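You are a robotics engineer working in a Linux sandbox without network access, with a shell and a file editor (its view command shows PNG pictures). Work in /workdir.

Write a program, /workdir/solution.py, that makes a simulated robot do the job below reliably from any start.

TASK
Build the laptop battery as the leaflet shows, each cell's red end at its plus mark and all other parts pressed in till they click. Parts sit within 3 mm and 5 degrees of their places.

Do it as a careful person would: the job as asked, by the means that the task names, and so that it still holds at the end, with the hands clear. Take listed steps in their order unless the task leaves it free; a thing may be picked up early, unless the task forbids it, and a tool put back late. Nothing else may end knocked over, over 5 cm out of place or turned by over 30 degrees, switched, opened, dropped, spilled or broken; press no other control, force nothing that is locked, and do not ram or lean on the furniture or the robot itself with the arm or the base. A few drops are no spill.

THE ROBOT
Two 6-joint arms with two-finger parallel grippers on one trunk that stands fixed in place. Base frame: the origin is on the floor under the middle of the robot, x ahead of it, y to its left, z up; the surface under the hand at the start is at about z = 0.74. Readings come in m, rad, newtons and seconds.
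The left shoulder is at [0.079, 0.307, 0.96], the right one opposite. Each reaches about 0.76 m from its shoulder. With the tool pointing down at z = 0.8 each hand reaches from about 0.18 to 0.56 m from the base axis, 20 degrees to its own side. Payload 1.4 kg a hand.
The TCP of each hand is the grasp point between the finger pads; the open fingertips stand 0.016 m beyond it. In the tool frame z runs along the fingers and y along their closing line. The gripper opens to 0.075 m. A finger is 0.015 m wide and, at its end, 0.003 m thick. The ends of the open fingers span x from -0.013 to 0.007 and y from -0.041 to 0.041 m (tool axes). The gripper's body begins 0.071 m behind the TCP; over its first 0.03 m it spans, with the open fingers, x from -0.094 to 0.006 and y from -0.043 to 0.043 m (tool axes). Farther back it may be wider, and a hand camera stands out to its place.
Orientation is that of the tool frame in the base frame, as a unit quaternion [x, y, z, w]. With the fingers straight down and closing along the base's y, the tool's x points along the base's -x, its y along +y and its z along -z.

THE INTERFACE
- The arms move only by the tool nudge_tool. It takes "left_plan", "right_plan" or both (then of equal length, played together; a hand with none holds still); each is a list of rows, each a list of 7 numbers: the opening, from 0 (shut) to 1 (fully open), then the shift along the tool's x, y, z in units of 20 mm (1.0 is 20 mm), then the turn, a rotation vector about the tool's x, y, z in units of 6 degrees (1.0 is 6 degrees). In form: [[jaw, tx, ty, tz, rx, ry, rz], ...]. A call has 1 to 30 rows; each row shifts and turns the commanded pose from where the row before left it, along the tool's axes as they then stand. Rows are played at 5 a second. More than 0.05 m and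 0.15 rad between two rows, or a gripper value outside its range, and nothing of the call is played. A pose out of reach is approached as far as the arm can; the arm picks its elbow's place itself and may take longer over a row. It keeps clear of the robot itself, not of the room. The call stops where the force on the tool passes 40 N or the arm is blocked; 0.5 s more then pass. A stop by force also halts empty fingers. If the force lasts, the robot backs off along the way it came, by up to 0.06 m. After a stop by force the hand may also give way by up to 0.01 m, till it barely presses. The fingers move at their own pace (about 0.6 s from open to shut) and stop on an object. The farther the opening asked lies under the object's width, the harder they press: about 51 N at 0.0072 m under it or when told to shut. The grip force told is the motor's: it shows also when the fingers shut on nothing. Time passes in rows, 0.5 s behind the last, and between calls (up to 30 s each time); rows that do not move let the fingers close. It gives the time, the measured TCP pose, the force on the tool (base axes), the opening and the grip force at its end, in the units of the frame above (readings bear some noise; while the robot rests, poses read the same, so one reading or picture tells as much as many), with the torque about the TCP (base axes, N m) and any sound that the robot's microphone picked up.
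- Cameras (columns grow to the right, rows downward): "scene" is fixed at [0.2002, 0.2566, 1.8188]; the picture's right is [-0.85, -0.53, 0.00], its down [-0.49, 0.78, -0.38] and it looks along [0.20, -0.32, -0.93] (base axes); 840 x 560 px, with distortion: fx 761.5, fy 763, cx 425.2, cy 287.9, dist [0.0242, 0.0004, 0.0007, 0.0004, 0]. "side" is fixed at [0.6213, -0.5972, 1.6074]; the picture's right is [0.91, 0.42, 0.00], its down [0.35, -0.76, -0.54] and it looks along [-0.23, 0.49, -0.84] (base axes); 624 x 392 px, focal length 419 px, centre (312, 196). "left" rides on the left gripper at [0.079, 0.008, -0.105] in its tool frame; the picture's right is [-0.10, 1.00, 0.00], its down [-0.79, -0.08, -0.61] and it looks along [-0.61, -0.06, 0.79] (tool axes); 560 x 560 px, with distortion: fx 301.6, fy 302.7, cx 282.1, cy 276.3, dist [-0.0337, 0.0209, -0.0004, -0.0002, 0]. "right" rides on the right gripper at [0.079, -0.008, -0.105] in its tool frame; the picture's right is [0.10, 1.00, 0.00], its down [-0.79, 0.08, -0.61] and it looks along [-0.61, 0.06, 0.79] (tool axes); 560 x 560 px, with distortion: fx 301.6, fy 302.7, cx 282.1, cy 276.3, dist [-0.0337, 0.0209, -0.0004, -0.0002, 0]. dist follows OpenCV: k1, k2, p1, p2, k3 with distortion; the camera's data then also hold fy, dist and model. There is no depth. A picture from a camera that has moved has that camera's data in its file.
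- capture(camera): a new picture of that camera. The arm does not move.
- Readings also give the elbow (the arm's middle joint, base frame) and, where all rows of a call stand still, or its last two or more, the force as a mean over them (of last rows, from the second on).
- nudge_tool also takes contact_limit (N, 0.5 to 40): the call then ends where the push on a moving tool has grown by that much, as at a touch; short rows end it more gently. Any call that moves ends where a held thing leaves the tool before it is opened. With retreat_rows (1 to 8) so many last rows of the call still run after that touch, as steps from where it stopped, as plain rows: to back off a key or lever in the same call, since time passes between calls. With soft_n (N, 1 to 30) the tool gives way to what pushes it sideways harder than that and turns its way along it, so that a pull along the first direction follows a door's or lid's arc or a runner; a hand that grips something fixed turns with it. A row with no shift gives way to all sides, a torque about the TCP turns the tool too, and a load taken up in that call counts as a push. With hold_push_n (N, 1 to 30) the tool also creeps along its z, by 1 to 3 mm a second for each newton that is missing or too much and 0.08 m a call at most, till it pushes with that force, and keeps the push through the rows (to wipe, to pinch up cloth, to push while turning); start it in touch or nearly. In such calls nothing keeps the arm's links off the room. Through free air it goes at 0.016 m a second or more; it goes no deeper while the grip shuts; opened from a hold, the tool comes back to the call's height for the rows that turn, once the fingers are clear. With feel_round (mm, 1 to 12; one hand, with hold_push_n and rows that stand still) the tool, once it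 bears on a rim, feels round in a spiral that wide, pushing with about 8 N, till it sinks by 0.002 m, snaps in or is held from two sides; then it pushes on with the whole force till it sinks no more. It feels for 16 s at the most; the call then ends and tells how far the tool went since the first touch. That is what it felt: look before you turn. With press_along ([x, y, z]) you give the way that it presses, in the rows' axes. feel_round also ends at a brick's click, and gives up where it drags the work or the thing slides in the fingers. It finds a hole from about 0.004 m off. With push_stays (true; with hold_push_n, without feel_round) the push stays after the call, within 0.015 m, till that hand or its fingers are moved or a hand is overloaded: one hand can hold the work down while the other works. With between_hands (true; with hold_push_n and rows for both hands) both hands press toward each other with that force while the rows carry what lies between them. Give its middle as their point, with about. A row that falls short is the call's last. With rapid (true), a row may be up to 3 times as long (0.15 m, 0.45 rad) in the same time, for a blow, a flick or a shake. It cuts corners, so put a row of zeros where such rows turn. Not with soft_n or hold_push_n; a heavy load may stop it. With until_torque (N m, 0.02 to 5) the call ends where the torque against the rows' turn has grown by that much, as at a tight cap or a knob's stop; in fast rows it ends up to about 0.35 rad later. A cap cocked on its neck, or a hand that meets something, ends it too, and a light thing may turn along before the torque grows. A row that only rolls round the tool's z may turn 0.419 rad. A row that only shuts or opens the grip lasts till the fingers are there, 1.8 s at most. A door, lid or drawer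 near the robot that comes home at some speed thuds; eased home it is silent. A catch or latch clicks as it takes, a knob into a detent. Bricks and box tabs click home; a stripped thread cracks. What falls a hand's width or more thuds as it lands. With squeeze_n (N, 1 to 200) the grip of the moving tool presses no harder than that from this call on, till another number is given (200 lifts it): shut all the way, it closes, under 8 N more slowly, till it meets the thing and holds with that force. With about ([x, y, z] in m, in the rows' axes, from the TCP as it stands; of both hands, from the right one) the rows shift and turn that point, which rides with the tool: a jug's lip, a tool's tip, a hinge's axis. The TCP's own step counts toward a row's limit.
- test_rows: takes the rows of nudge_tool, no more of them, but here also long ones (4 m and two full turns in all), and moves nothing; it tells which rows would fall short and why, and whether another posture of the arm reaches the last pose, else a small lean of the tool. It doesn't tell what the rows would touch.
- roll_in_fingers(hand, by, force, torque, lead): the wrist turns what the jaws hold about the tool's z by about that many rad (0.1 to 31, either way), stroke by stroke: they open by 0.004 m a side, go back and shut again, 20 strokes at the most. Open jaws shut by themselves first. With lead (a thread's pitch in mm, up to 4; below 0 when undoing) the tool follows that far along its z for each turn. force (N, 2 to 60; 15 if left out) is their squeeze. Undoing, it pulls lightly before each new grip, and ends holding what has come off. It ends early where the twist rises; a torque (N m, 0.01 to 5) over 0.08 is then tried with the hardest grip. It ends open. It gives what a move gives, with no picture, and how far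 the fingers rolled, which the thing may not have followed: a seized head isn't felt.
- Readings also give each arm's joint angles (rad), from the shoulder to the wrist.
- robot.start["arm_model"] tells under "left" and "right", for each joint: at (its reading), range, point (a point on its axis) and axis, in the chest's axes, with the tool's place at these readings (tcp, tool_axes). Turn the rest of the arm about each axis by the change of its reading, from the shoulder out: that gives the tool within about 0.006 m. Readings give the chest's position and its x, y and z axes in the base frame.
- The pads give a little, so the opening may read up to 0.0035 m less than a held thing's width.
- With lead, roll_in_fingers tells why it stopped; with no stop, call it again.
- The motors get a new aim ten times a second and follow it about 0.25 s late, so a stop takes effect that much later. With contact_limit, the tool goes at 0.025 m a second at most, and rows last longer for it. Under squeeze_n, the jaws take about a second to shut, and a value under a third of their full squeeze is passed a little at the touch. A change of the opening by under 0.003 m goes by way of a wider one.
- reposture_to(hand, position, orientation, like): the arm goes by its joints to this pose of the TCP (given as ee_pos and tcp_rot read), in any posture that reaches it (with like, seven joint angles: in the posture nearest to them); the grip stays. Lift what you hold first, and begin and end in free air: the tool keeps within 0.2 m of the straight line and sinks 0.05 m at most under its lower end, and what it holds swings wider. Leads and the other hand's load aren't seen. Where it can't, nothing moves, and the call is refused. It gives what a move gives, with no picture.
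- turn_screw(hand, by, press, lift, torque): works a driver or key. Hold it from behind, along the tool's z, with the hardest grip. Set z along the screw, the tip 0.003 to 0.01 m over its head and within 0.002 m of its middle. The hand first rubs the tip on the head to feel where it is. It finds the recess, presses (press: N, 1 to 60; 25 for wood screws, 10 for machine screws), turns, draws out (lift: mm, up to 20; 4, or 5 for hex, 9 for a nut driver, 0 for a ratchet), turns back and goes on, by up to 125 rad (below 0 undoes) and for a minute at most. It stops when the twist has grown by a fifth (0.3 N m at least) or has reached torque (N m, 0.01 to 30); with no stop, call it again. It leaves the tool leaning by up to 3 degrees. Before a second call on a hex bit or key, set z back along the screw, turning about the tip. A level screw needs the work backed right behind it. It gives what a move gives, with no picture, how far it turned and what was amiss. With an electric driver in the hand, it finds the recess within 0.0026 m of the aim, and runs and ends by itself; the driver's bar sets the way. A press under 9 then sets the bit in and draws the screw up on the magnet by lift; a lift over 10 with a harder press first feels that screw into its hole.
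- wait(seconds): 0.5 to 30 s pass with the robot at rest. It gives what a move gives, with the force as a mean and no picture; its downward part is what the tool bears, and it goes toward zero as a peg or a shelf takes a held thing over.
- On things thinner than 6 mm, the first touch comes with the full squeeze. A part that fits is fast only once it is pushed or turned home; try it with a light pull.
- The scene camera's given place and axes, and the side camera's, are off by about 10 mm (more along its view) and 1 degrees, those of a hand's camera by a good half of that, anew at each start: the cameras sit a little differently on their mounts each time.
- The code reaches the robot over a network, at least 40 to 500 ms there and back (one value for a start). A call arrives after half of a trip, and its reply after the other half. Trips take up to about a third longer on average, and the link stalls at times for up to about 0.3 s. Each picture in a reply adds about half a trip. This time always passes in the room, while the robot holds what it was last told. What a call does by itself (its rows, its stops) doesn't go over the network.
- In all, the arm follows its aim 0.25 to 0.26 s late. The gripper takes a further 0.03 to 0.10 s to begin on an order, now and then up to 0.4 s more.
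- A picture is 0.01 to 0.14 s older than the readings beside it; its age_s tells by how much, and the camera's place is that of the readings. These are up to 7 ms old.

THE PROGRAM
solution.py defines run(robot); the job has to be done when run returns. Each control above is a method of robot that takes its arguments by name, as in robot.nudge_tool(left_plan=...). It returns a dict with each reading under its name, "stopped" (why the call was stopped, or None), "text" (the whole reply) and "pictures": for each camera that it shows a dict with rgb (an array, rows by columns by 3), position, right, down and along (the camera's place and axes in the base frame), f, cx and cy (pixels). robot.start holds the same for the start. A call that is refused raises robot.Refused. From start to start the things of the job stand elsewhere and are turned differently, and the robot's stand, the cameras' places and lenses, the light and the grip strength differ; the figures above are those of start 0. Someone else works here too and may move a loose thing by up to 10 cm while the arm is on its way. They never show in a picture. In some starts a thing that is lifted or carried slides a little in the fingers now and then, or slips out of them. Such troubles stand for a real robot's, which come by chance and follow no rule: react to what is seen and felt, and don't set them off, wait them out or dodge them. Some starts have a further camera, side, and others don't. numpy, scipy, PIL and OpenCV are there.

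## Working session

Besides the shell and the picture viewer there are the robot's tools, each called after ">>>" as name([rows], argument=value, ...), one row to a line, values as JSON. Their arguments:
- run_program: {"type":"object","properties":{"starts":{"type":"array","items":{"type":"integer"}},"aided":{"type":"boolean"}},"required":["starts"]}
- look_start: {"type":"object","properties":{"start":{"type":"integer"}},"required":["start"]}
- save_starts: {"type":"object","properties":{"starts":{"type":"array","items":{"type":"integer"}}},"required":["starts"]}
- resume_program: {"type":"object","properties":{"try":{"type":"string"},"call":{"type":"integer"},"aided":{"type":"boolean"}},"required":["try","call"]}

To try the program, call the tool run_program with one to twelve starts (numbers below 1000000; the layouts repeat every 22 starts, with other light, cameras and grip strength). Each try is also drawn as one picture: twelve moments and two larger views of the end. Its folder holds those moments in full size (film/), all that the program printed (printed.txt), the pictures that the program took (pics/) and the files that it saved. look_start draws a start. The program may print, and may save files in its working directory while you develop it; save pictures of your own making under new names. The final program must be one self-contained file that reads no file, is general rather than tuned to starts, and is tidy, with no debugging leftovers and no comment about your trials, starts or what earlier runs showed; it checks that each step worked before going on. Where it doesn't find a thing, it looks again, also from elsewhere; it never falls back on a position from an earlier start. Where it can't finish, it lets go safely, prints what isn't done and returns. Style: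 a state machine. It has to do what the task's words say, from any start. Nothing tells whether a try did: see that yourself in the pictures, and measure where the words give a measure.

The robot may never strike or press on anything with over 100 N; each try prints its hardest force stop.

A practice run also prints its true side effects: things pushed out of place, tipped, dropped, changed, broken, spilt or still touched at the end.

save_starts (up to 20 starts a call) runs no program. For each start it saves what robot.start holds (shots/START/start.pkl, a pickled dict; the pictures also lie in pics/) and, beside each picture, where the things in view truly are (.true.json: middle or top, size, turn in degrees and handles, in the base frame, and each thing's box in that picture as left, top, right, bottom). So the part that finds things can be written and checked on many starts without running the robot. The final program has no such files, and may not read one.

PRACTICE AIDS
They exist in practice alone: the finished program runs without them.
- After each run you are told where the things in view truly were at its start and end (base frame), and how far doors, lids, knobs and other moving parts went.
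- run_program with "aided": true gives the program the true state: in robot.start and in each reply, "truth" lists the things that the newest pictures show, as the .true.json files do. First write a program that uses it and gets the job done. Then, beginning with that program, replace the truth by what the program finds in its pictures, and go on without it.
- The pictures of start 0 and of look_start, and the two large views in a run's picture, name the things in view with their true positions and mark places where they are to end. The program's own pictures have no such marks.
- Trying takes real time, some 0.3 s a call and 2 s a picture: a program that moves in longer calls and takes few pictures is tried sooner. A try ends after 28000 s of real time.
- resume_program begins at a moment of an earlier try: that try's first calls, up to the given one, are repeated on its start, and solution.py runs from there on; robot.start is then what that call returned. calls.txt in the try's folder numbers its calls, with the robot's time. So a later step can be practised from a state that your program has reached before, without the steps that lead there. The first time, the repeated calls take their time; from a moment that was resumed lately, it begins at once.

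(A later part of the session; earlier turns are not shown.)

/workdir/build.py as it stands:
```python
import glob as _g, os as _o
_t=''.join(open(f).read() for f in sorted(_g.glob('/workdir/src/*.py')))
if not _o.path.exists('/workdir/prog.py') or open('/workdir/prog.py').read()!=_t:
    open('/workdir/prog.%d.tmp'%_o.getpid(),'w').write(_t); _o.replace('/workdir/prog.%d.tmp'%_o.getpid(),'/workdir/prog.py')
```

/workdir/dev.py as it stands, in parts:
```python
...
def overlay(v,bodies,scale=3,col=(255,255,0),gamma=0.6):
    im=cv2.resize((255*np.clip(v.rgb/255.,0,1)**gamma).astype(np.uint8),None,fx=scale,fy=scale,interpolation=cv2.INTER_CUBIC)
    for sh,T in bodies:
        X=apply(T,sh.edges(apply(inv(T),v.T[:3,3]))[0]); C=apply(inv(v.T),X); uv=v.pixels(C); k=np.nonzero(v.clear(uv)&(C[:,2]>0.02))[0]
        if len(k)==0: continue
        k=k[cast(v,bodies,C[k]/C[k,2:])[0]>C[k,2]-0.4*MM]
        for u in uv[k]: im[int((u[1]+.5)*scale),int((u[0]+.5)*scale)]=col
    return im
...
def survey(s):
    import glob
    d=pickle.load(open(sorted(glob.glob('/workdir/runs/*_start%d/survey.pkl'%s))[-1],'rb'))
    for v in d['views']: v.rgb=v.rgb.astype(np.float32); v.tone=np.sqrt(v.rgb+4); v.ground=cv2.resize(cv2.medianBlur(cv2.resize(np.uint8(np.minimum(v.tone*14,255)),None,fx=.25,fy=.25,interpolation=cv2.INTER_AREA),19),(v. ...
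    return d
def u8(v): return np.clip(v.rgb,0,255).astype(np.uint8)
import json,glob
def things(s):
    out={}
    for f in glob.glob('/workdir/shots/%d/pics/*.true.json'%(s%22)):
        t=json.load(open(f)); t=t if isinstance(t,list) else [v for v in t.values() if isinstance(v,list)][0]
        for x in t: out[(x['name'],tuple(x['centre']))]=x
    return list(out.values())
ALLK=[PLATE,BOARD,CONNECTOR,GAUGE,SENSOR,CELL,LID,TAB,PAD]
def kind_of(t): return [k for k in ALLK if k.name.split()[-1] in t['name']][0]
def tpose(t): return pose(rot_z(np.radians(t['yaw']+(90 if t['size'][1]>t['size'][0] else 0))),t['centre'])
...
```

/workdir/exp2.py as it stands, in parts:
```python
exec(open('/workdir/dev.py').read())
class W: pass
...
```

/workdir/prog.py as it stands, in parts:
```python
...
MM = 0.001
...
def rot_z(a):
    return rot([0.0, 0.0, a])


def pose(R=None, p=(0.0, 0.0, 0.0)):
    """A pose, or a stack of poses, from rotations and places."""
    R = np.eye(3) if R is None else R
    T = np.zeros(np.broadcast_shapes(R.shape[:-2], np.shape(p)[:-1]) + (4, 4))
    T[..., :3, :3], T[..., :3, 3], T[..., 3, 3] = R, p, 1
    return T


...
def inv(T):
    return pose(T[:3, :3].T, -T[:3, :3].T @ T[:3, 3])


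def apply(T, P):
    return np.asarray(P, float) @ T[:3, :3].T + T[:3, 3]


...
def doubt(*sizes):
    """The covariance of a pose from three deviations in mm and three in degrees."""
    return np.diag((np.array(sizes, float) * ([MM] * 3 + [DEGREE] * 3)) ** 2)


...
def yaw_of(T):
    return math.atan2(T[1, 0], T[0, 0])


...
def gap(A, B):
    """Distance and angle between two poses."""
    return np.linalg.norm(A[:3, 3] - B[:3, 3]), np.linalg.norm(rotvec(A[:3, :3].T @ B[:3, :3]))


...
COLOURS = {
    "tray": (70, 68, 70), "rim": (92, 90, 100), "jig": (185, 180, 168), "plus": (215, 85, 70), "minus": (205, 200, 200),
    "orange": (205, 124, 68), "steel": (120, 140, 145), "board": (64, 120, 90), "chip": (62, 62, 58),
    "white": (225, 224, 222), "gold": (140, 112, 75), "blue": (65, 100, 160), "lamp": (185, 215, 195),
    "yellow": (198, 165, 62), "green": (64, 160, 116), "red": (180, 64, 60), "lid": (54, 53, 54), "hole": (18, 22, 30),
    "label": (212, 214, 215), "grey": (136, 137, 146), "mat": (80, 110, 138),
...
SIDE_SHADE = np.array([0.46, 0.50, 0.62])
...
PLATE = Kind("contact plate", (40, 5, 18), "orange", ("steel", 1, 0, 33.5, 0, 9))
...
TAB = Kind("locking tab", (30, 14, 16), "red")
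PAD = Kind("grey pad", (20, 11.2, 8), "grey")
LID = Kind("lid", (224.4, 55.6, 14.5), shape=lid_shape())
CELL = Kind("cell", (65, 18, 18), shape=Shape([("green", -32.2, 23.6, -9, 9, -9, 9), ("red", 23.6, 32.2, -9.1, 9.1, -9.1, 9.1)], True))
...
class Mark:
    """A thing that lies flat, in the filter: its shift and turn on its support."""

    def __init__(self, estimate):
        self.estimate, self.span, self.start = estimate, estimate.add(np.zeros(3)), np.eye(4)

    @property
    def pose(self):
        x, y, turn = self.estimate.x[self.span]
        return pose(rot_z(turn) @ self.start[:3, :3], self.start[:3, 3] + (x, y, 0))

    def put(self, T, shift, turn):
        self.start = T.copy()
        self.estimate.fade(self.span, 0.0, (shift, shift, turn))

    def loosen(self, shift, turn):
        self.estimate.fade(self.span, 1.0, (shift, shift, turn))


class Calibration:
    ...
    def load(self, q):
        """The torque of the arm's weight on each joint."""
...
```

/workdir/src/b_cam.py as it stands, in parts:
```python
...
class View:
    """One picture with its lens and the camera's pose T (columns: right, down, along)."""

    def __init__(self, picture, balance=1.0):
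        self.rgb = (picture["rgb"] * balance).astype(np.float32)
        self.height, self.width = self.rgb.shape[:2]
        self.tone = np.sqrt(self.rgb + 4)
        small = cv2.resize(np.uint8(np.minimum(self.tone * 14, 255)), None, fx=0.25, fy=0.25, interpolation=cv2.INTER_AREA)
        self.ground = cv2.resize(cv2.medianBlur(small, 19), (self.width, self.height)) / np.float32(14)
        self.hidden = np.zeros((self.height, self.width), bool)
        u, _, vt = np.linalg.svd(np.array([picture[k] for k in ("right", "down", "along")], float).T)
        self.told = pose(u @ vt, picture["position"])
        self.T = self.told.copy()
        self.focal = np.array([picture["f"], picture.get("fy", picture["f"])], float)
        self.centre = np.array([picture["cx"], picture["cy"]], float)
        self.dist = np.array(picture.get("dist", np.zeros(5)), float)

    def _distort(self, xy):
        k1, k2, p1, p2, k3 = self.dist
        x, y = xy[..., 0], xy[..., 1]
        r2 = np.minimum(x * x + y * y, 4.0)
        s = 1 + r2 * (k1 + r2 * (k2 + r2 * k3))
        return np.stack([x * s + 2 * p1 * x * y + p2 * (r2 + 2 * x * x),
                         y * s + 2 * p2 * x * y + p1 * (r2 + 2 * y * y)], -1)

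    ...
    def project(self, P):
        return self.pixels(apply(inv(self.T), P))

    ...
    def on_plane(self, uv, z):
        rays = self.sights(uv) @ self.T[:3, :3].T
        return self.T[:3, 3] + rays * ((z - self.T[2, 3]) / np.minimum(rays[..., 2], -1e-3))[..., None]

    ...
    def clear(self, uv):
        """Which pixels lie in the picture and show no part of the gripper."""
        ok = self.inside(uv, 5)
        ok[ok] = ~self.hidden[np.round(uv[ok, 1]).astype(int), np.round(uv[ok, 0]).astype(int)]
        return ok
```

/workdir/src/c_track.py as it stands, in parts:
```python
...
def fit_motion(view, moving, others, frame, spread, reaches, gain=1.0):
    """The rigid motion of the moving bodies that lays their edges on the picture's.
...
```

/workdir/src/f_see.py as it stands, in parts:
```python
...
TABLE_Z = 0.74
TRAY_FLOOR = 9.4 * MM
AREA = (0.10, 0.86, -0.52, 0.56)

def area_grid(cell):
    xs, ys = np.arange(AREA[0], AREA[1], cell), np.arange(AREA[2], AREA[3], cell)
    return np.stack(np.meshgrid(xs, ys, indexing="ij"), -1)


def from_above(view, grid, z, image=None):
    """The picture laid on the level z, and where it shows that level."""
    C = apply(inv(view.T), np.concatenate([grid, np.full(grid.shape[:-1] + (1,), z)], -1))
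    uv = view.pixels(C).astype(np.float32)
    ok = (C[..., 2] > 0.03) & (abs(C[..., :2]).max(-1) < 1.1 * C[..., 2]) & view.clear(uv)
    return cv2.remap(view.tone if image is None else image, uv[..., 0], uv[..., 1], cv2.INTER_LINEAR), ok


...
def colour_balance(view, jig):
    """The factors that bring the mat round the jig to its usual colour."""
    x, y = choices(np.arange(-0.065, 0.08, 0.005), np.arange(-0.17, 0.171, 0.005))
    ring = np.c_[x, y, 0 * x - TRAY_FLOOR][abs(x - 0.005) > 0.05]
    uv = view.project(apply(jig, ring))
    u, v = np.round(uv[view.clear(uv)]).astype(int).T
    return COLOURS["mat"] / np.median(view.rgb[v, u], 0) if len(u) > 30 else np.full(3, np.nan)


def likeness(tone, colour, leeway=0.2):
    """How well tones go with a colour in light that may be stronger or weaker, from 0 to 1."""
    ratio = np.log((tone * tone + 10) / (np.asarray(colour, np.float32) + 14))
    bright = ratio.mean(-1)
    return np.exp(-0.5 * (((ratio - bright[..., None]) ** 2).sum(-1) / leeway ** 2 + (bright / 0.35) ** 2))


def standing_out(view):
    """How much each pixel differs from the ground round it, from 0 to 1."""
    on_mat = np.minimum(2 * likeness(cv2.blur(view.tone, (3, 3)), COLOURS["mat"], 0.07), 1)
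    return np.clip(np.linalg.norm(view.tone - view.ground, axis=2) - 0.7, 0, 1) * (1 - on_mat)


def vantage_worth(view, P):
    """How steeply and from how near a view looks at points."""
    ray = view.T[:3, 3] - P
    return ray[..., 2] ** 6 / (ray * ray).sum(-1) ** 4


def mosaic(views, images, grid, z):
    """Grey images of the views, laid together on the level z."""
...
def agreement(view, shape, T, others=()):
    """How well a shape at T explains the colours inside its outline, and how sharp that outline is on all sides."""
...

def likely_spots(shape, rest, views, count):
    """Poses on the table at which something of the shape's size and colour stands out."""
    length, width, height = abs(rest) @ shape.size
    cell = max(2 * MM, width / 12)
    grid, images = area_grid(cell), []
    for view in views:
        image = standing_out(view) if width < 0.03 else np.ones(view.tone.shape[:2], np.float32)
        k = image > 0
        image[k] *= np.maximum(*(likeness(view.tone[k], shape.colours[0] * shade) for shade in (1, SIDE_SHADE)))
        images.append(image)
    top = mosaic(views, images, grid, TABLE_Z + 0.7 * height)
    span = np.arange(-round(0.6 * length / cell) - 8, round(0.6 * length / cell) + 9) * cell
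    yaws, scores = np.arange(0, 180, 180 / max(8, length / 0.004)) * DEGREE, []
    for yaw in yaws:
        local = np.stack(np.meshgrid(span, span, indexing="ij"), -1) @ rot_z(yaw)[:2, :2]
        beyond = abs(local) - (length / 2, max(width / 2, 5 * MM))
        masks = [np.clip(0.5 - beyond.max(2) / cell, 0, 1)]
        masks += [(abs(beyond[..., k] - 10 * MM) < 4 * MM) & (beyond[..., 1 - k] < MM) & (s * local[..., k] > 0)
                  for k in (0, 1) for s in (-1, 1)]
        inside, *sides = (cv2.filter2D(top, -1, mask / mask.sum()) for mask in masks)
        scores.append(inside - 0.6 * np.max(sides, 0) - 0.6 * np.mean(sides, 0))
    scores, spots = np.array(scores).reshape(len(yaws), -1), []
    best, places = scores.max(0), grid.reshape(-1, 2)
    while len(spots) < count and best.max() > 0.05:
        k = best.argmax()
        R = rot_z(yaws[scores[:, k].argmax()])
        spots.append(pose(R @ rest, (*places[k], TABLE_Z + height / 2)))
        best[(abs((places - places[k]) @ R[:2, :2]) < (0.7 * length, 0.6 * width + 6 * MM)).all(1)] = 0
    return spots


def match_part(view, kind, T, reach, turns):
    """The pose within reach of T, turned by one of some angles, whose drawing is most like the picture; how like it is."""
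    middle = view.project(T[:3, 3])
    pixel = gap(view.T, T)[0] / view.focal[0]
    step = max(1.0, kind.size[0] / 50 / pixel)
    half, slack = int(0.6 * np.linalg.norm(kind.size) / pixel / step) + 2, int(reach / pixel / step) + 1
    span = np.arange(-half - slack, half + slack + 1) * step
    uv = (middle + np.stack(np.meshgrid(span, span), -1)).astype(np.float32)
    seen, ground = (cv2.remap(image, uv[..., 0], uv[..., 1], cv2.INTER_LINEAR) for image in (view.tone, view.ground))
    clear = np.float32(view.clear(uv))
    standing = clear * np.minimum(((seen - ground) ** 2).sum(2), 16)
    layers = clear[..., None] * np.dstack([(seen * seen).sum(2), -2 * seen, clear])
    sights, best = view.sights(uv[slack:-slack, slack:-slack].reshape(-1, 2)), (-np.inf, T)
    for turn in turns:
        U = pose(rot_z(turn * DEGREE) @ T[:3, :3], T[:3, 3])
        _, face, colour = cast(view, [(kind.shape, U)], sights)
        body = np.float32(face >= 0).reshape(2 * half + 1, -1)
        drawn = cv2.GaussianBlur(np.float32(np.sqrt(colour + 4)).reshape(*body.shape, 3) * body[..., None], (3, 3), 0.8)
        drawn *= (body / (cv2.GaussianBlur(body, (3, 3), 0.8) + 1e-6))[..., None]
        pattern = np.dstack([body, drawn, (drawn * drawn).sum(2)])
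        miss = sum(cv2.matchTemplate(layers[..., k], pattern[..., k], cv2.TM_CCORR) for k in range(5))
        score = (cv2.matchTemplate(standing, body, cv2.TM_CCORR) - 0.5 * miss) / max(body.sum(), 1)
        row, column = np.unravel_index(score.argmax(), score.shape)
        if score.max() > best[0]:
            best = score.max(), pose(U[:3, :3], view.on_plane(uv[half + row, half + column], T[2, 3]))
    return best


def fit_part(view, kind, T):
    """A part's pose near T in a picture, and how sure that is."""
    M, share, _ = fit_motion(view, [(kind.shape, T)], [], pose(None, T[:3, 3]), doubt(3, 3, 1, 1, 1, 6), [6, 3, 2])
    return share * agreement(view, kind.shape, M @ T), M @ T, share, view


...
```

View /workdir/v/a.png

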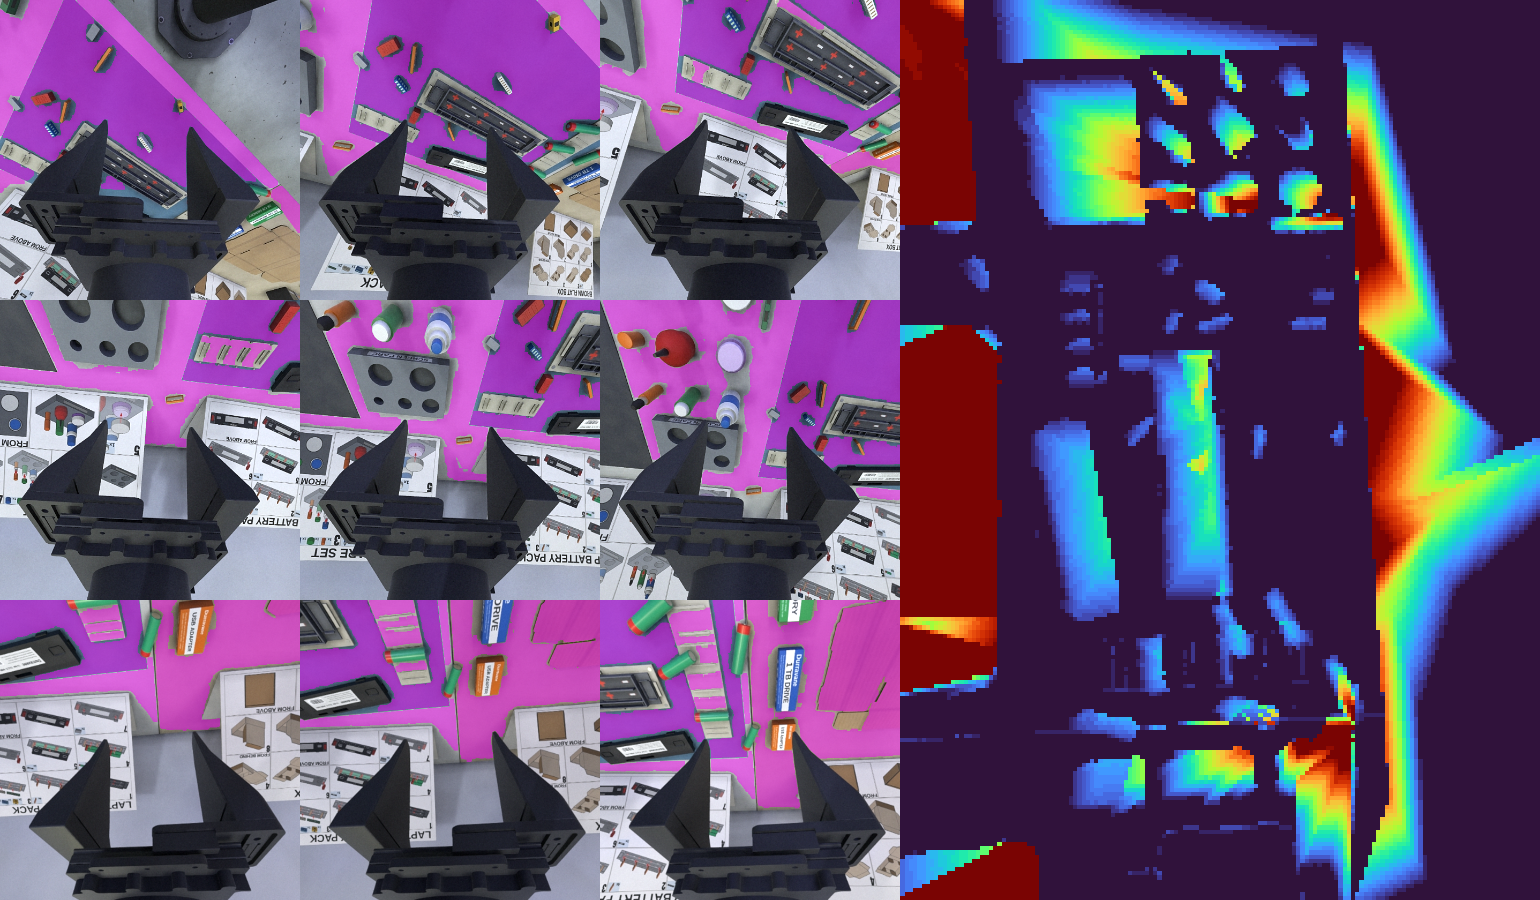

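```bash
cd /workdir; export OMP_NUM_THREADS=1; cat > t9.py <<'E'
exec(open('dev.py').read())
import collections
c=collections.Counter()
for s in range(22):
    for t in things(s):
        k=kind_of(t); c[(k.name,round((t['centre'][2]-k.size[2]/2-0.74)*1000), 0 if k is CELL else round(t.get('tilt',0)))]+=1
for k,v in sorted(c.items()): print(k,v)
print(things(0)[0])
E
python t9.py; cat runs/019_start0/calls.txt | tail -5; ls runs/019_start0 runs/021_start1; ps aux | head -20
```

```text
('cell', 0, 0) 56
('cell', 2, 0) 2
('cell', 3, 0) 8
('cell', 4, 0) 61
('cell', 5, 0) 5
('charge gauge', 0, 0) 22
('connector block', 0, 0) 22
('contact plate', 0, 0) 86
('contact plate', 4, 0) 2
('heat sensor', 0, 0) 22
('lid', 2, 0) 22
('locking tab', 0, 0) 22
('protection board', 0, 0) 22
{'name': 'green cell', 'centre': [0.304, 0.064, 0.749], 'size': [0.065, 0.018, 0.018], 'yaw': 171.0, 'tilt': 0, 'foot_top_z': [0.74, 0.758], 'box': [-3, 207, 2, 219]}
71 142.4 s wait
72 145.9 s wait
73 147.1 s nudge_tool
74 150.7 s wait
75 151.8 s nudge_tool
runs/019_start0:
calls.txt
film
film.png
printed.txt
solution.py

runs/021_start1:
calls.txt
film
film.png
log.txt
pics
printed.txt
rec.pkl
solution.py
survey.pkl
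USER       PID %CPU %MEM    VSZ   RSS TTY      STAT START   TIME COMMAND
root         1  0.3  0.3  65652 13252 ?        S<Ll 18:43   0:32 /process_api --firecracker-init --addr 0.0.0.0:2024 --max-ws-buffer-size 32768 --block-local-connections --log-vsock-port 5002 --control-vsock-port 5001 --listen-vsock-port 2024 --tcp-readiness-only --auth-required
root         2  0.0  0.0      0     0 ?        S    18:43   0:00 [kthreadd]
root         3  0.0  0.0      0     0 ?        S    18:43   0:00 [pool_workqueue_release]
root         4  0.0  0.0      0     0 ?        I<   18:43   0:00 [kworker/R-rcu_gp]
root         5  0.0  0.0      0     0 ?        I<   18:43   0:00 [kworker/R-sync_wq]
root         6  0.0  0.0      0     0 ?        I<   18:43   0:00 [kworker/R-kvfree_rcu_reclaim]
root         7  0.0  0.0      0     0 ?        I<   18:43   0:00 [kworker/R-slub_flushwq]
root         8  0.0  0.0      0     0 ?        I<   18:43   0:00 [kworker/R-netns]
root        10  0.0  0.0      0     0 ?        I<   18:43   0:00 [kworker/0:0H-kblockd]
root        13  0.0  0.0      0     0 ?        I<   18:43   0:00 [kworker/R-mm_percpu_wq]
root        14  0.0  0.0      0     0 ?        S    18:43   0:00 [ksoftirqd/0]
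root        15  0.0  0.0      0     0 ?        I    18:43   0:00 [rcu_preempt]
root        16  0.0  0.0      0     0 ?        S    18:43   0:00 [rcu_exp_par_gp_kthread_worker/0]
root        17  0.0  0.0      0     0 ?        S    18:43   0:00 [rcu_exp_gp_kthread_worker]
root        18  0.0  0.0      0     0 ?        S    18:43   0:00 [migration/0]
root        19  0.0  0.0      0     0 ?        I<   18:43   0:00 [kworker/R-vmap_drain]
root        20  0.0  0.0      0     0 ?        I<   18:43   0:00 [kworker/R-vmap_drain_helpers]
root        21  0.0  0.0      0     0 ?        S    18:43   0:00 [cpuhp/0]
root        22  0.0  0.0      0     0 ?        S    18:43   0:00 [cpuhp/1]
```

```bash
cd /workdir; export OMP_NUM_THREADS=1; python - <<'E'
p='/workdir/src/b_cam.py'; s=open(p).read()
a=s.index("        self.rgb = "); b=s.index("        self.hidden = ")
s=s[:a]+'''        self.tone = np.sqrt(picture["rgb"] * balance + 4).astype(np.float32)
        self.height, self.width = self.tone.shape[:2]
        small = cv2.resize(np.uint8(np.minimum(self.tone * 14, 255)), None, fx=0.25, fy=0.25, interpolation=cv2.INTER_AREA)
        self.median = cv2.medianBlur(small, 19) / np.float32(14)
'''+s[b:]
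s=s.replace('''    def _distort(self, xy):''','''    @property
    def ground(self):
        """The picture without the small things in it."""
        return cv2.resize(self.median, (self.width, self.height))

    def _distort(self, xy):''')
s=s.replace('''"""One picture with its lens and the camera's pose T (columns: right, down, along)."""''','''"""One picture, as tones (roots of the colours), with its lens and the camera's pose T (columns: right, down, along)."""''')
open(p,'w').write(s)
p='/workdir/src/f_see.py'; s=open(p).read()
s=s.replace('np.median(view.rgb[v, u], 0)','(np.median(view.tone[v, u], 0) ** 2 - 4)')
s=s.replace('def likely_spots(shape, rest, views, count):','def likely_spots(shape, rest, views, count, allowed):')
s=s.replace('''    best, places = scores.max(0), grid.reshape(-1, 2)
''','''    places = grid.reshape(-1, 2)
    best = scores.max(0) * allowed(places)
''')
a=s.index('def fit_part(')
s=s[:a]+'''def fit_part(view, kind, T, others=()):
    """How sure it is that a picture shows a part near T, and its pose."""
    M, share, _ = fit_motion(view, [(kind.shape, T)], list(others), pose(None, T[:3, 3]), doubt(3, 3, 1, 1, 1, 6), [6, 3, 2])
    return share * agreement(view, kind.shape, M @ T, others), M @ T


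def best_views(views, shape, T):
    """The views that show a shape at T well, the best first."""
    showing = [(vantage_worth(view, T[:3, 3]) * view.clear(view.project(apply(T, shape.points[::4]))).mean() ** 6, view)
               for view in views]
    return [view for worth, view in sorted(showing, key=lambda s: -s[0]) if worth > 0.15]


def find_parts(kind, views, count, allowed, rest=np.eye(3)):
    """Where parts of a kind seem to lie, each with how sure that is, the surest first."""
    turns = np.arange(0, 180, 15) if kind.size[0] < 0.035 else np.array([-6, 0, 6])
    turns, rough, found = np.r_[turns, turns + 180] if kind.directed else turns, [], []
    for T in likely_spots(kind.shape, rest, views, count + int(0.5 / kind.size[0]), allowed):
        for view in best_views(views, kind.shape, T)[:1]:
            rough.append((*fit_part(view, kind, match_part(view, kind, T, 8 * MM, turns)), view))
    for sure, T, first in sorted(rough, key=lambda fit: -fit[0])[:count + 4]:
        if allowed(T[:2, 3]) and all(gap(T, other)[0] > 12 * MM for _, other in found):
            more = [fit_part(view, kind, match_part(view, kind, T, 5 * MM, [0]))[0]
                    for view in best_views(views, kind.shape, T)[:4] if view is not first]
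            found.append((np.mean([sure] + more), pose(rot_z(yaw_of(T @ pose(rest.T))) @ rest, T[:3, 3])))
    return sorted(found, key=lambda f: -f[0])
'''
s=s.replace('''whose drawing is most like the picture; how like it is."""''','''whose drawing is most like the picture."""''').replace("T[2, 3]))\n    return best\n","T[2, 3]))\n    return best[1]\n")
s=s.replace("AREA = (0.10, 0.86, -0.52, 0.56)","AREA = (0.10, 0.86, -0.62, 0.62)")
open(p,'w').write(s)
p='/workdir/dev.py'; s=open(p).read()
a=s.index("    for v in d['views']: v.rgb="); b=s.index("    return d\n")
s=s[:a]+'''    for v in d['views']:
        if v.tone is None: v.tone=np.sqrt(v.rgb.astype(np.float32)+4); del v.rgb
        v.tone=v.tone.astype(np.float32); v.median=cv2.medianBlur(cv2.resize(np.uint8(np.minimum(v.tone*14,255)),None,fx=.25,fy=.25,interpolation=cv2.INTER_AREA),19)/np.float32(14)
'''+s[b:]
s=s.replace("np.clip(v.rgb,0,255)","np.clip(v.tone**2-4,0,255)").replace("np.clip(v.rgb/255.,0,1)","np.clip((v.tone**2-4)/255.,0,1)")
open(p,'w').write(s)
E
cat > src/f_table.py <<'E'


def plain_ground(view, jig, front):
    """The pixels that show the mat, the bare table beside it, or the floor before its front edge."""
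    soft = cv2.GaussianBlur(view.tone, (0, 0), 1.3)
    slope = np.linalg.norm(np.dstack([cv2.Sobel(soft, -1, 1, 0), cv2.Sobel(soft, -1, 0, 1)]), axis=2) / 8
    smooth = cv2.erode(np.uint8((slope < 0.2) & ~view.hidden), np.ones((3, 3), np.uint8))
    _, label, stats, _ = cv2.connectedComponentsWithStats(smooth, connectivity=4)
    mat = likeness(soft, COLOURS["mat"], 0.1) > 0.25
    beside = cv2.dilate(cv2.erode(np.uint8(mat), np.ones((7, 7), np.uint8)), np.ones((25, 25), np.uint8)) > 0
    pixels = np.stack(np.meshgrid(np.arange(2, view.width, 4), np.arange(2, view.height, 4)), -1)
    floor = apply(inv(jig), view.on_plane(pixels, TABLE_Z))[..., 0] < front
    ground = cv2.resize(np.uint8(floor), (view.width, view.height)) > 0
    for k in np.nonzero(stats[1:, cv2.CC_STAT_AREA] > 300)[0] + 1:
        patch = label == k
        colour = np.median(view.tone[patch], 0) ** 2
        pale, warm = colour.min() > 0.65 * colour.max() and colour.mean() > 105, colour[0] > 1.08 * colour[2]
        if mat[patch].mean() > 0.5 or pale and ((beside & patch).sum() > 60 or warm and patch.sum() > 1500):
            ground |= patch
    return cv2.dilate(np.uint8(ground), np.ones((7, 7), np.uint8))


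class Table:
    """Maps of what stays put: the mat, the low racks on it, and how high other things may stand."""

    CELL, RACK = 4 * MM, 4 * MM

    def __init__(self, views, jig):
        self.grid = area_grid(self.CELL)
        self.in_jig = apply(inv(jig), np.dstack([self.grid, 0 * self.grid[..., 0]]))[..., :2]
        colours = [likeness(cv2.blur(view.tone, (3, 3)), COLOURS["mat"], 0.1) for view in views]
        bare = self.opened(mosaic(views, colours, self.grid, TABLE_Z) > 0.25, 0.03)
        label = cv2.connectedComponents(np.uint8(self.grown(bare, 0.05)))[1]
        extent = self.in_jig[bare & (label == np.bincount(label[bare]).argmax())]
        self.mat = ((self.in_jig >= extent.min(0)) & (self.in_jig <= extent.max(0))).all(2)
        self.jig = (abs(self.in_jig - (0.005, 0)) < (0.041, 0.148)).all(2)
        self.grounds = [plain_ground(view, jig, extent[:, 0].min() - 0.015) for view in views]
        self.bulky = self.jig | self.grown(self.opened(self.blocked(views, 0.0), 0.04), 0.004)
        pale = [np.float32((colour < 0.25) & (view.tone.min(2) > 9.5)) for view, colour in zip(views, colours)]
        pale = mosaic(views, pale, self.grid, TABLE_Z) > 0.5
        self.racks = self.opened(~self.grown(~self.grown(pale & self.mat & ~self.jig, 0.012), 0.012), 0.036)
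        self.heights = self.near_heights = None

    def disc(self, radius):
        return cv2.getStructuringElement(cv2.MORPH_ELLIPSE, (2 * round(radius / self.CELL) + 1,) * 2)

    def grown(self, image, radius):
        return cv2.dilate(np.float32(image), self.disc(radius)).astype(image.dtype)

    def opened(self, mask, width):
        return cv2.morphologyEx(np.uint8(mask), cv2.MORPH_OPEN, self.disc(width / 2)) > 0

    def at(self, image, P):
        index = np.round((np.asarray(P)[..., :2] - self.grid[0, 0]) / self.CELL).astype(int)
        return image[np.clip(index[..., 0], 0, image.shape[0] - 1), np.clip(index[..., 1], 0, image.shape[1] - 1)]

    def blocked(self, views, height):
        """Where no view sees through to plain ground at that height."""
        free, seen = False, False
        for view, ground in zip(views, self.grounds):
            top, ok = from_above(view, self.grid, TABLE_Z + height, ground)
            free, seen = free | ok & (top > 0), seen | ok
        return seen & ~free

    def carve(self, views, bodies):
        """Work out the heights of all things but these bodies."""
        for view, ground in zip(views, self.grounds):
            for shape, T in bodies:
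                corners = apply(T, shape.corners + np.sign(shape.corners - shape.corners.mean(0)) * 5 * MM)
                if (apply(inv(view.T), corners)[:, 2] > 0.05).all():
                    cv2.fillConvexPoly(ground, cv2.convexHull(np.int32(view.project(corners))), 1)
        solid, self.heights = self.opened(self.blocked(views, 0.0) & ~self.mat, 0.01), np.zeros(self.mat.shape)
        self.racks &= ~self.opened(self.blocked(views, 0.0), 0.036)
        for height in np.arange(0.005, 0.16, 0.01):
            solid &= self.blocked(views, height)
            self.heights[solid] = height + 0.005
        self.heights, self.near_heights = self.grown(self.heights, 0.006), self.grown(self.heights, 0.018)
        self.grounds = None

    def resting(self, kind, T):
        """T, at the height at which a part lies there."""
        along = apply(T, np.linspace(-0.4, 0.4, 5)[:, None] * [kind.size[0], 0, 0])
        raised = self.RACK * min(1.0, self.at(self.racks, along).mean() / 0.7)
        return pose(T[:3, :3], (*T[:2, 3], TABLE_Z + raised + abs(T[2, :3]) @ kind.size / 2))
E
cat > t8.py <<'E'
exec(open('dev.py').read())
offs,_=pickle.load(open('cols.pkl','rb'))
N={PLATE:4,CELL:6,TAB:2,PAD:2}
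for s in map(int,sys.argv[1:]):
    d=survey(s); th=things(s); print('start',s); t0=time.time(); tb=Table(d['views'],d['jig']); print(time.time()-t0); bodies=[]
    for k in ALLK:
        t0=time.time(); f=find_parts(k,d['views'],N.get(k,1),lambda P:~tb.at(tb.jig if k is LID else tb.bulky,P)); tr=[(offs[s]@tpose(t))[:2,3] for t in th if kind_of(t) is k] if s in offs else []
        print('  %-8s %.1fs'%(k.name[-8:],time.time()-t0),' '.join('%s%.2f'%('*' if any(np.linalg.norm(T[:2,3]-p)<0.012 for p in tr) else '',sc) for sc,T in f[:N.get(k,1)+2]),end='')
        bodies+=[(k.shape,T) for sc,T in f[:N.get(k,1)]]
    print(); tb.carve(d['views'],bodies)
    hm=cv2.applyColorMap(np.uint8(tb.heights/0.2*255),cv2.COLORMAP_TURBO)[...,::-1].copy(); hm[tb.mat&(tb.heights==0)]=(60,80,120); hm[tb.racks]=(200,200,180); hm[tb.bulky&(tb.heights==0)]=(90,90,90)
    hm=cv2.resize(hm,None,fx=2.4,fy=2.4,interpolation=0)
    for sh,T in bodies: cv2.polylines(hm,[cv2.convexHull(np.int32((apply(T,sh.corners)[:,:2]-tb.grid[0,0])[:,::-1]/tb.CELL*2.4))],True,(255,255,255))
    cv2.imwrite('v/s%d.png'%s,hm[::-1,::-1,::-1])
E
python t8.py 1 5 9 > a.txt & python t8.py 11 13 16 > b.txt; wait; cat a.txt b.txt; python - <<'E'
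import cv2,numpy as np
ims=[cv2.imread('/workdir/v/s%d.png'%s) for s in (1,5,9,11,13,16)]
cv2.imwrite('/workdir/v/a.png',np.vstack([np.hstack(ims[i:i+2]) for i in (0,2,4)]))
E
```

```text
start 1
2.737762451171875
  ct plate 3.3s *0.86 *0.72 *0.63 *0.60 0.21 0.04  on board 3.9s *0.60 0.12 0.07  or block 3.4s *0.60 0.19 0.10  ge gauge 3.5s *0.73 0.18 0.12  t sensor 4.1s *0.73 0.24 0.14  cell     4.9s *0.63 *0.59 *0.56 *0.56 *0.54 *0.53 0.03 0.02  lid      2.9s *0.74 0.03 0.01  king tab 4.2s 0.89 *0.79 0.29 0.13  grey pad 3.2s 0.84 0.54 0.27 0.19
start 5
1.9777262210845947
  ct plate 2.8s *0.90 *0.83 *0.81 *0.63 0.18 0.05  on board 4.6s *0.67 0.09 0.08  or block 2.9s *0.55 0.08 0.06  ge gauge 3.1s *0.67 0.13 0.12  t sensor 3.4s *0.75 0.20 0.15  cell     4.5s *0.84 *0.70 *0.65 *0.64 *0.61 *0.60 0.05 0.04  lid      2.2s *0.86 0.03 0.00  king tab 3.6s *0.86 0.82 0.29 0.15  grey pad 4.5s 0.87 0.82 0.30 0.20
start 9
1.929203748703003
  ct plate 2.8s *0.77 *0.73 *0.71 *0.65 0.12 0.03  on board 4.0s *0.75 0.09 0.08  or block 3.1s *0.62 0.09 0.08  ge gauge 3.1s *0.67 0.13 0.08  t sensor 3.5s *0.73 0.14 0.13  cell     3.6s *0.72 *0.61 *0.60 *0.58 *0.57 *0.48 0.08 0.02  lid      1.7s *0.83 0.00 0.00  king tab 2.9s *0.89 0.75 0.16 0.10  grey pad 3.6s 0.85 0.83 0.36 0.27
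start 11
2.298412322998047
  ct plate 2.8s *0.80 *0.72 *0.69 *0.57 0.03  on board 4.3s *0.70 0.07 0.05  or block 3.1s *0.61 0.07 0.04  ge gauge 3.2s *0.80 0.08  t sensor 3.6s *0.75 0.26 0.20  cell     3.8s *0.76 *0.76 *0.68 *0.67 *0.64 0.05 0.02 0.01  lid      2.0s *0.83 0.00 0.00  king tab 4.3s *0.90 0.89 0.01 0.01  grey pad 3.5s 0.77 0.20 0.17 0.14
start 13
2.708904266357422
  ct plate 4.1s *0.79 *0.77 *0.72 *0.49 0.32 0.04  on board 5.2s *0.95 0.05 0.05  or block 3.1s *0.69 0.08 0.07  ge gauge 3.1s *0.71 0.08  t sensor 3.8s *0.76 0.16  cell     4.3s *0.70 *0.69 *0.68 *0.67 *0.67 *0.66 0.02 0.02  lid      2.1s *0.86 0.00  king tab 3.2s 0.92 *0.92 0.22  grey pad 3.2s 0.86 0.53 0.28 0.24
start 16
1.9374399185180664
  ct plate 2.9s *0.86 *0.84 *0.82 *0.81 0.25 0.11  on board 3.7s *0.70 0.14 0.08  or block 3.0s *0.82 0.07 0.07  ge gauge 3.0s *0.68 0.17  t sensor 4.8s *0.67 0.29  cell     4.2s *0.72 *0.66 *0.63 *0.62 0.04 0.04 0.01 0.01  lid      1.7s *0.87 0.01 0.00  king tab 3.3s 0.90 *0.88 0.31 0.13  grey pad 3.2s 0.87 0.17 0.14 0.11
```

View /workdir/v/a.png

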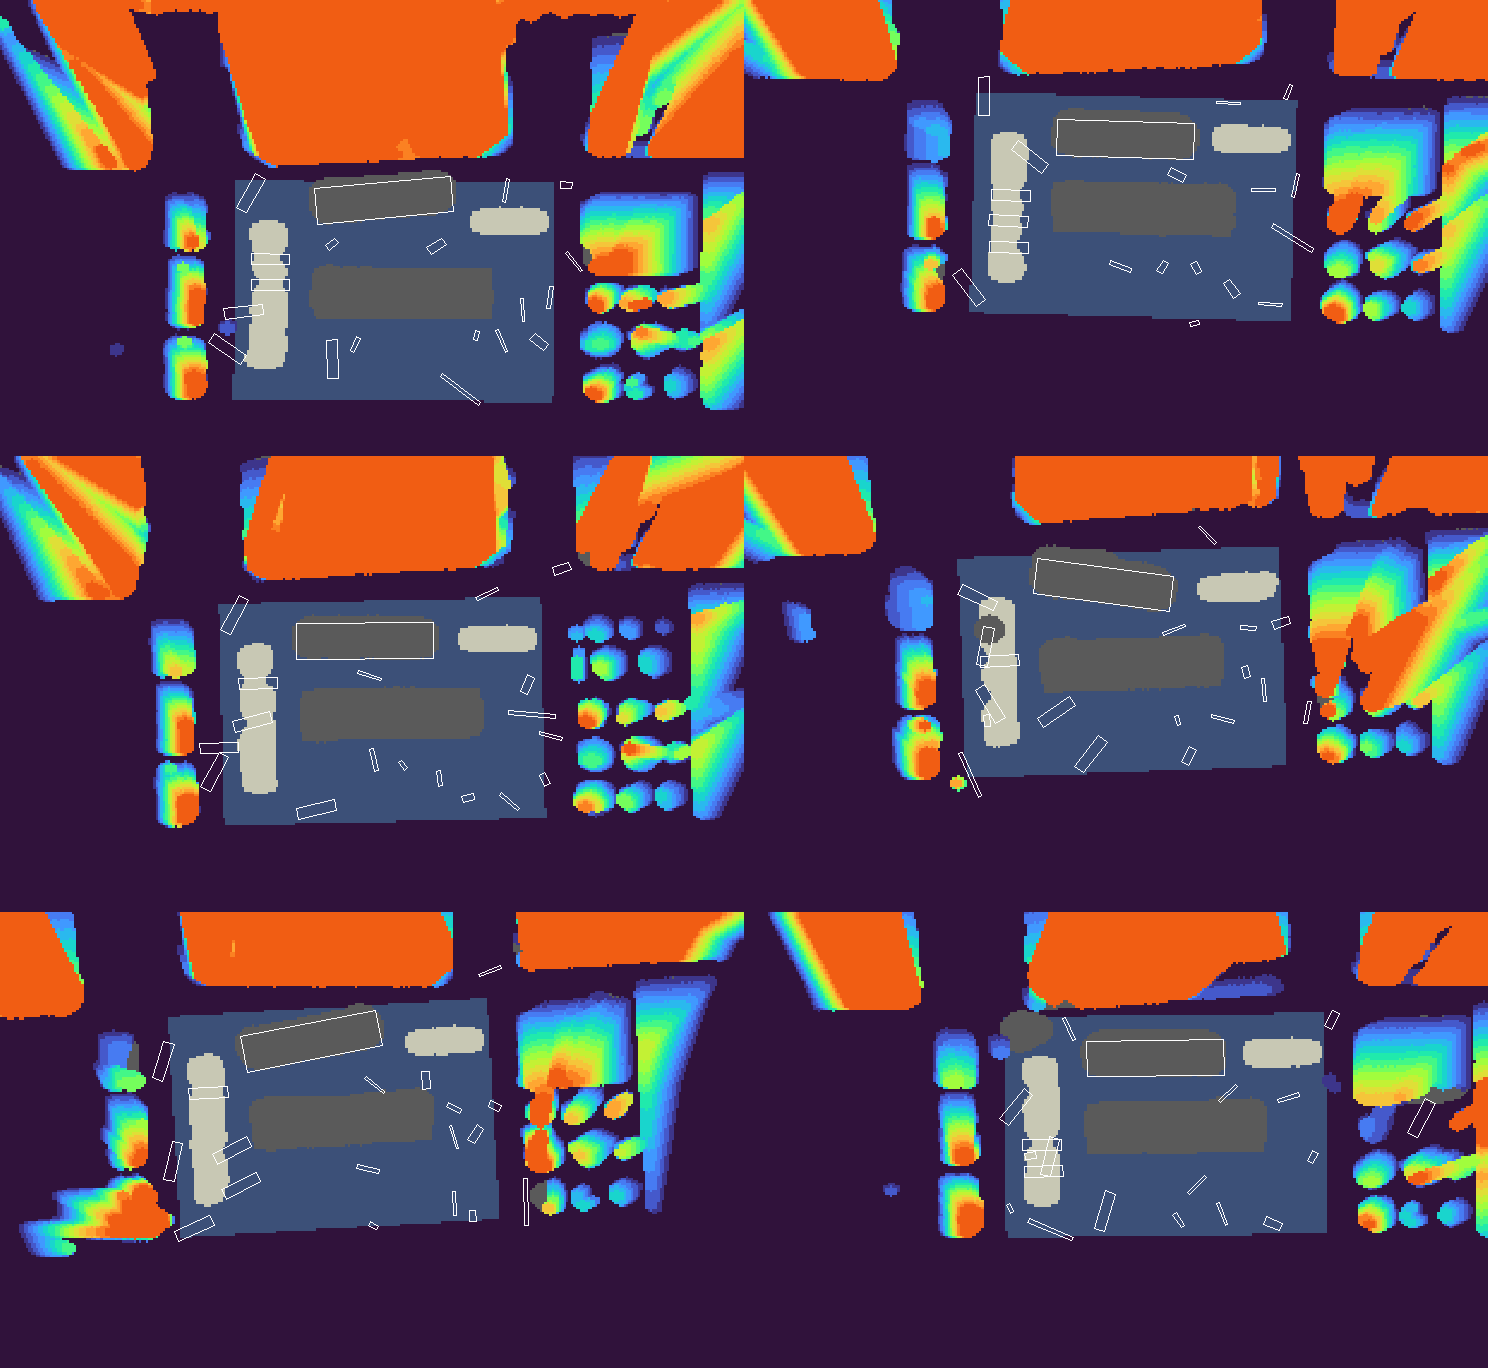

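```bash
cd /workdir; export OMP_NUM_THREADS=1; python - <<'E'
p='/workdir/src/f_see.py'; s=open(p).read()
a=s.index('def standing_out('); b=s.index('def vantage_worth(')
s=s[:a]+'''def plain_ground(view):
    """The pixels that show the mat or the bare table beside it."""
    if view.plain is None:
        soft = cv2.GaussianBlur(view.tone, (0, 0), 1.3)
        slope = np.linalg.norm(np.dstack([cv2.Sobel(soft, -1, 1, 0), cv2.Sobel(soft, -1, 0, 1)]), axis=2) / 8
        smooth = cv2.erode(np.uint8((slope < 0.2) & ~view.hidden), np.ones((3, 3), np.uint8))
        _, label, stats, _ = cv2.connectedComponentsWithStats(smooth, connectivity=4)
        mat = likeness(soft, COLOURS["mat"], 0.1) > 0.25
        beside = cv2.dilate(cv2.erode(np.uint8(mat), np.ones((7, 7), np.uint8)), np.ones((25, 25), np.uint8)) > 0
        ground = np.zeros(label.shape, np.uint8)
        for k in np.nonzero(stats[1:, cv2.CC_STAT_AREA] > 400)[0] + 1:
            patch = label == k
            colour = np.median(view.tone[patch], 0) ** 2
            pale, warm = colour.min() > 0.65 * colour.max() and colour.mean() > 130, colour[0] > 1.08 * colour[2]
            if mat[patch].mean() > 0.5 or pale and ((beside & patch).sum() > 60 or warm) and patch.sum() > 1000:
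                ground[patch] = 1
        view.plain = cv2.dilate(ground, np.ones((7, 7), np.uint8))
    return view.plain


'''+s[b:]
s=s.replace('''        image = standing_out(view) if width < 0.03 else np.ones(view.tone.shape[:2], np.float32)
        k = image > 0
        image[k] *= np.maximum(*(likeness(view.tone[k], shape.colours[0] * shade) for shade in (1, SIDE_SHADE)))
''','''        image, tone = np.zeros(view.tone.shape[:2], np.float32), view.tone[plain_ground(view) == 0]
        like = np.maximum(*(likeness(tone, shape.colours[0] * shade) for shade in (1, SIDE_SHADE)))
        image[plain_ground(view) == 0] = like * (1 - likeness(tone, COLOURS["mat"], 0.07))
''')
open(p,'w').write(s)
p='/workdir/src/f_table.py'; s=open(p).read()
s='\n\n'+s[s.index('class Table:'):]
s=s.replace('''        self.grounds = [plain_ground(view, jig, extent[:, 0].min() - 0.015) for view in views]
''','''        self.grounds = []
        for view in views:
            pixels = np.stack(np.meshgrid(np.arange(2, view.width, 4), np.arange(2, view.height, 4)), -1)
            floor = apply(inv(jig), view.on_plane(pixels, TABLE_Z))[..., 0] < extent[:, 0].min() - 0.015
            self.grounds.append(plain_ground(view) | cv2.resize(np.uint8(floor), (view.width, view.height)))
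''')
open(p,'w').write(s)
p='/workdir/src/b_cam.py'; s=open(p).read()
s=s.replace("self.hidden = np.zeros((self.height, self.width), bool)","self.hidden, self.plain = np.zeros((self.height, self.width), bool), None")
open(p,'w').write(s)
p='/workdir/dev.py'; s=open(p).read()
s=s.replace("v.tone=v.tone.astype(np.float32);","v.plain=None; v.tone=v.tone.astype(np.float32);")
open(p,'w').write(s)
E
sed -i 's/k is LID else/k.directed else/' t8.py
python t8.py 1 5 9 2 > a.txt & python t8.py 11 13 16 7 > b.txt; wait; cat a.txt b.txt | sed -E 's/ [0-9.]+s / /g'
```

```text
start 1
1.9997637271881104
  ct plate *0.86 *0.72 *0.63 *0.60 0.21 0.05  on board *0.60 0.08 0.07  or block *0.60 0.13 0.12  ge gauge *0.72 0.12 0.12  t sensor *0.73 0.24 0.14  cell     *0.63 *0.59 *0.56 *0.56 *0.54 *0.53 0.09 0.06  lid      *0.74 0.03 0.01  king tab 0.89 *0.79 0.29 0.13  grey pad 0.84 0.54 0.41 0.37
start 5
2.155064344406128
  ct plate *0.90 *0.83 *0.81 *0.63 0.18 0.05  on board *0.67 0.07 0.06  or block *0.55 0.09 0.09  ge gauge *0.67 0.12 0.11  t sensor *0.75 0.20 0.15  cell     *0.84 *0.70 *0.65 *0.64 *0.61 *0.60 0.07 0.05  lid      *0.86 0.03 0.00  king tab *0.86 0.82 0.29 0.15  grey pad 0.87 0.82 0.30 0.23
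start 9
2.0640580654144287
  ct plate *0.77 *0.73 *0.71 *0.65 0.12 0.03  on board *0.75 0.09 0.08  or block *0.62 0.27 0.07  ge gauge *0.66 0.13 0.08  t sensor *0.73 0.14 0.13  cell     *0.72 *0.61 *0.60 *0.57 *0.57 *0.48 0.11 0.08  lid      *0.83 0.00 0.00  king tab *0.89 0.75 0.16 0.10  grey pad 0.86 0.83 0.35 0.28
start 2
1.9040684700012207
  ct plate 0.75 0.75 0.71 0.58 0.12 0.10  on board 0.75 0.07 0.02  or block 0.32 0.05 0.04  ge gauge 0.81 0.10 0.08  t sensor 0.72 0.20 0.16  cell     0.77 0.77 0.69 0.66 0.62 0.62 0.08 0.06  lid      0.84 0.01  king tab 0.80 0.32 0.31 0.08  grey pad 0.69 0.55 0.42 0.36
start 11
1.9537346363067627
  ct plate *0.80 *0.72 *0.69 *0.57 0.01  on board *0.70 0.08 0.05  or block *0.63 0.07 0.06  ge gauge *0.80  t sensor *0.75 0.26 0.20  cell     *0.76 *0.76 *0.68 *0.67 *0.64 *0.63 0.11 0.05  lid      *0.83 0.00 0.00  king tab *0.90 0.89 0.01  grey pad 0.77 0.39 0.21 0.17
start 13
1.9117648601531982
  ct plate *0.79 *0.77 *0.72 *0.49 0.32 0.04  on board *0.95 0.05 0.05  or block *0.69 0.23 0.09  ge gauge *0.71 0.13 0.09  t sensor *0.76  cell     *0.70 *0.69 *0.68 *0.67 *0.67 *0.66 0.15 0.08  lid      *0.86 0.00  king tab 0.92 *0.92 0.22 0.12  grey pad 0.86 0.53 0.33 0.27
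start 16
2.47754168510437
  ct plate *0.86 *0.84 *0.82 *0.81 0.31 0.11  on board *0.70 0.11 0.10  or block *0.83 0.09 0.08  ge gauge *0.69 0.16 0.14  t sensor *0.67 0.29  cell     *0.72 *0.66 *0.63 *0.62 *0.55 *0.28 0.17 0.06  lid      *0.87 0.01 0.00  king tab 0.90 *0.88 0.31 0.13  grey pad 0.87 0.71 0.34 0.32
start 7
1.865293025970459
  ct plate 0.87 0.72 0.62 0.32 0.16 0.02  on board 0.69 0.09 0.07  or block 0.67 0.32 0.07  ge gauge 0.43 0.15 0.09  t sensor 0.78 0.22 0.21  cell     0.72 0.69 0.63 0.63 0.59 0.54 0.15 0.06  lid      0.85 0.00  king tab 0.82 0.52 0.31 0.17  grey pad 0.85 0.33 0.33 0.30
```

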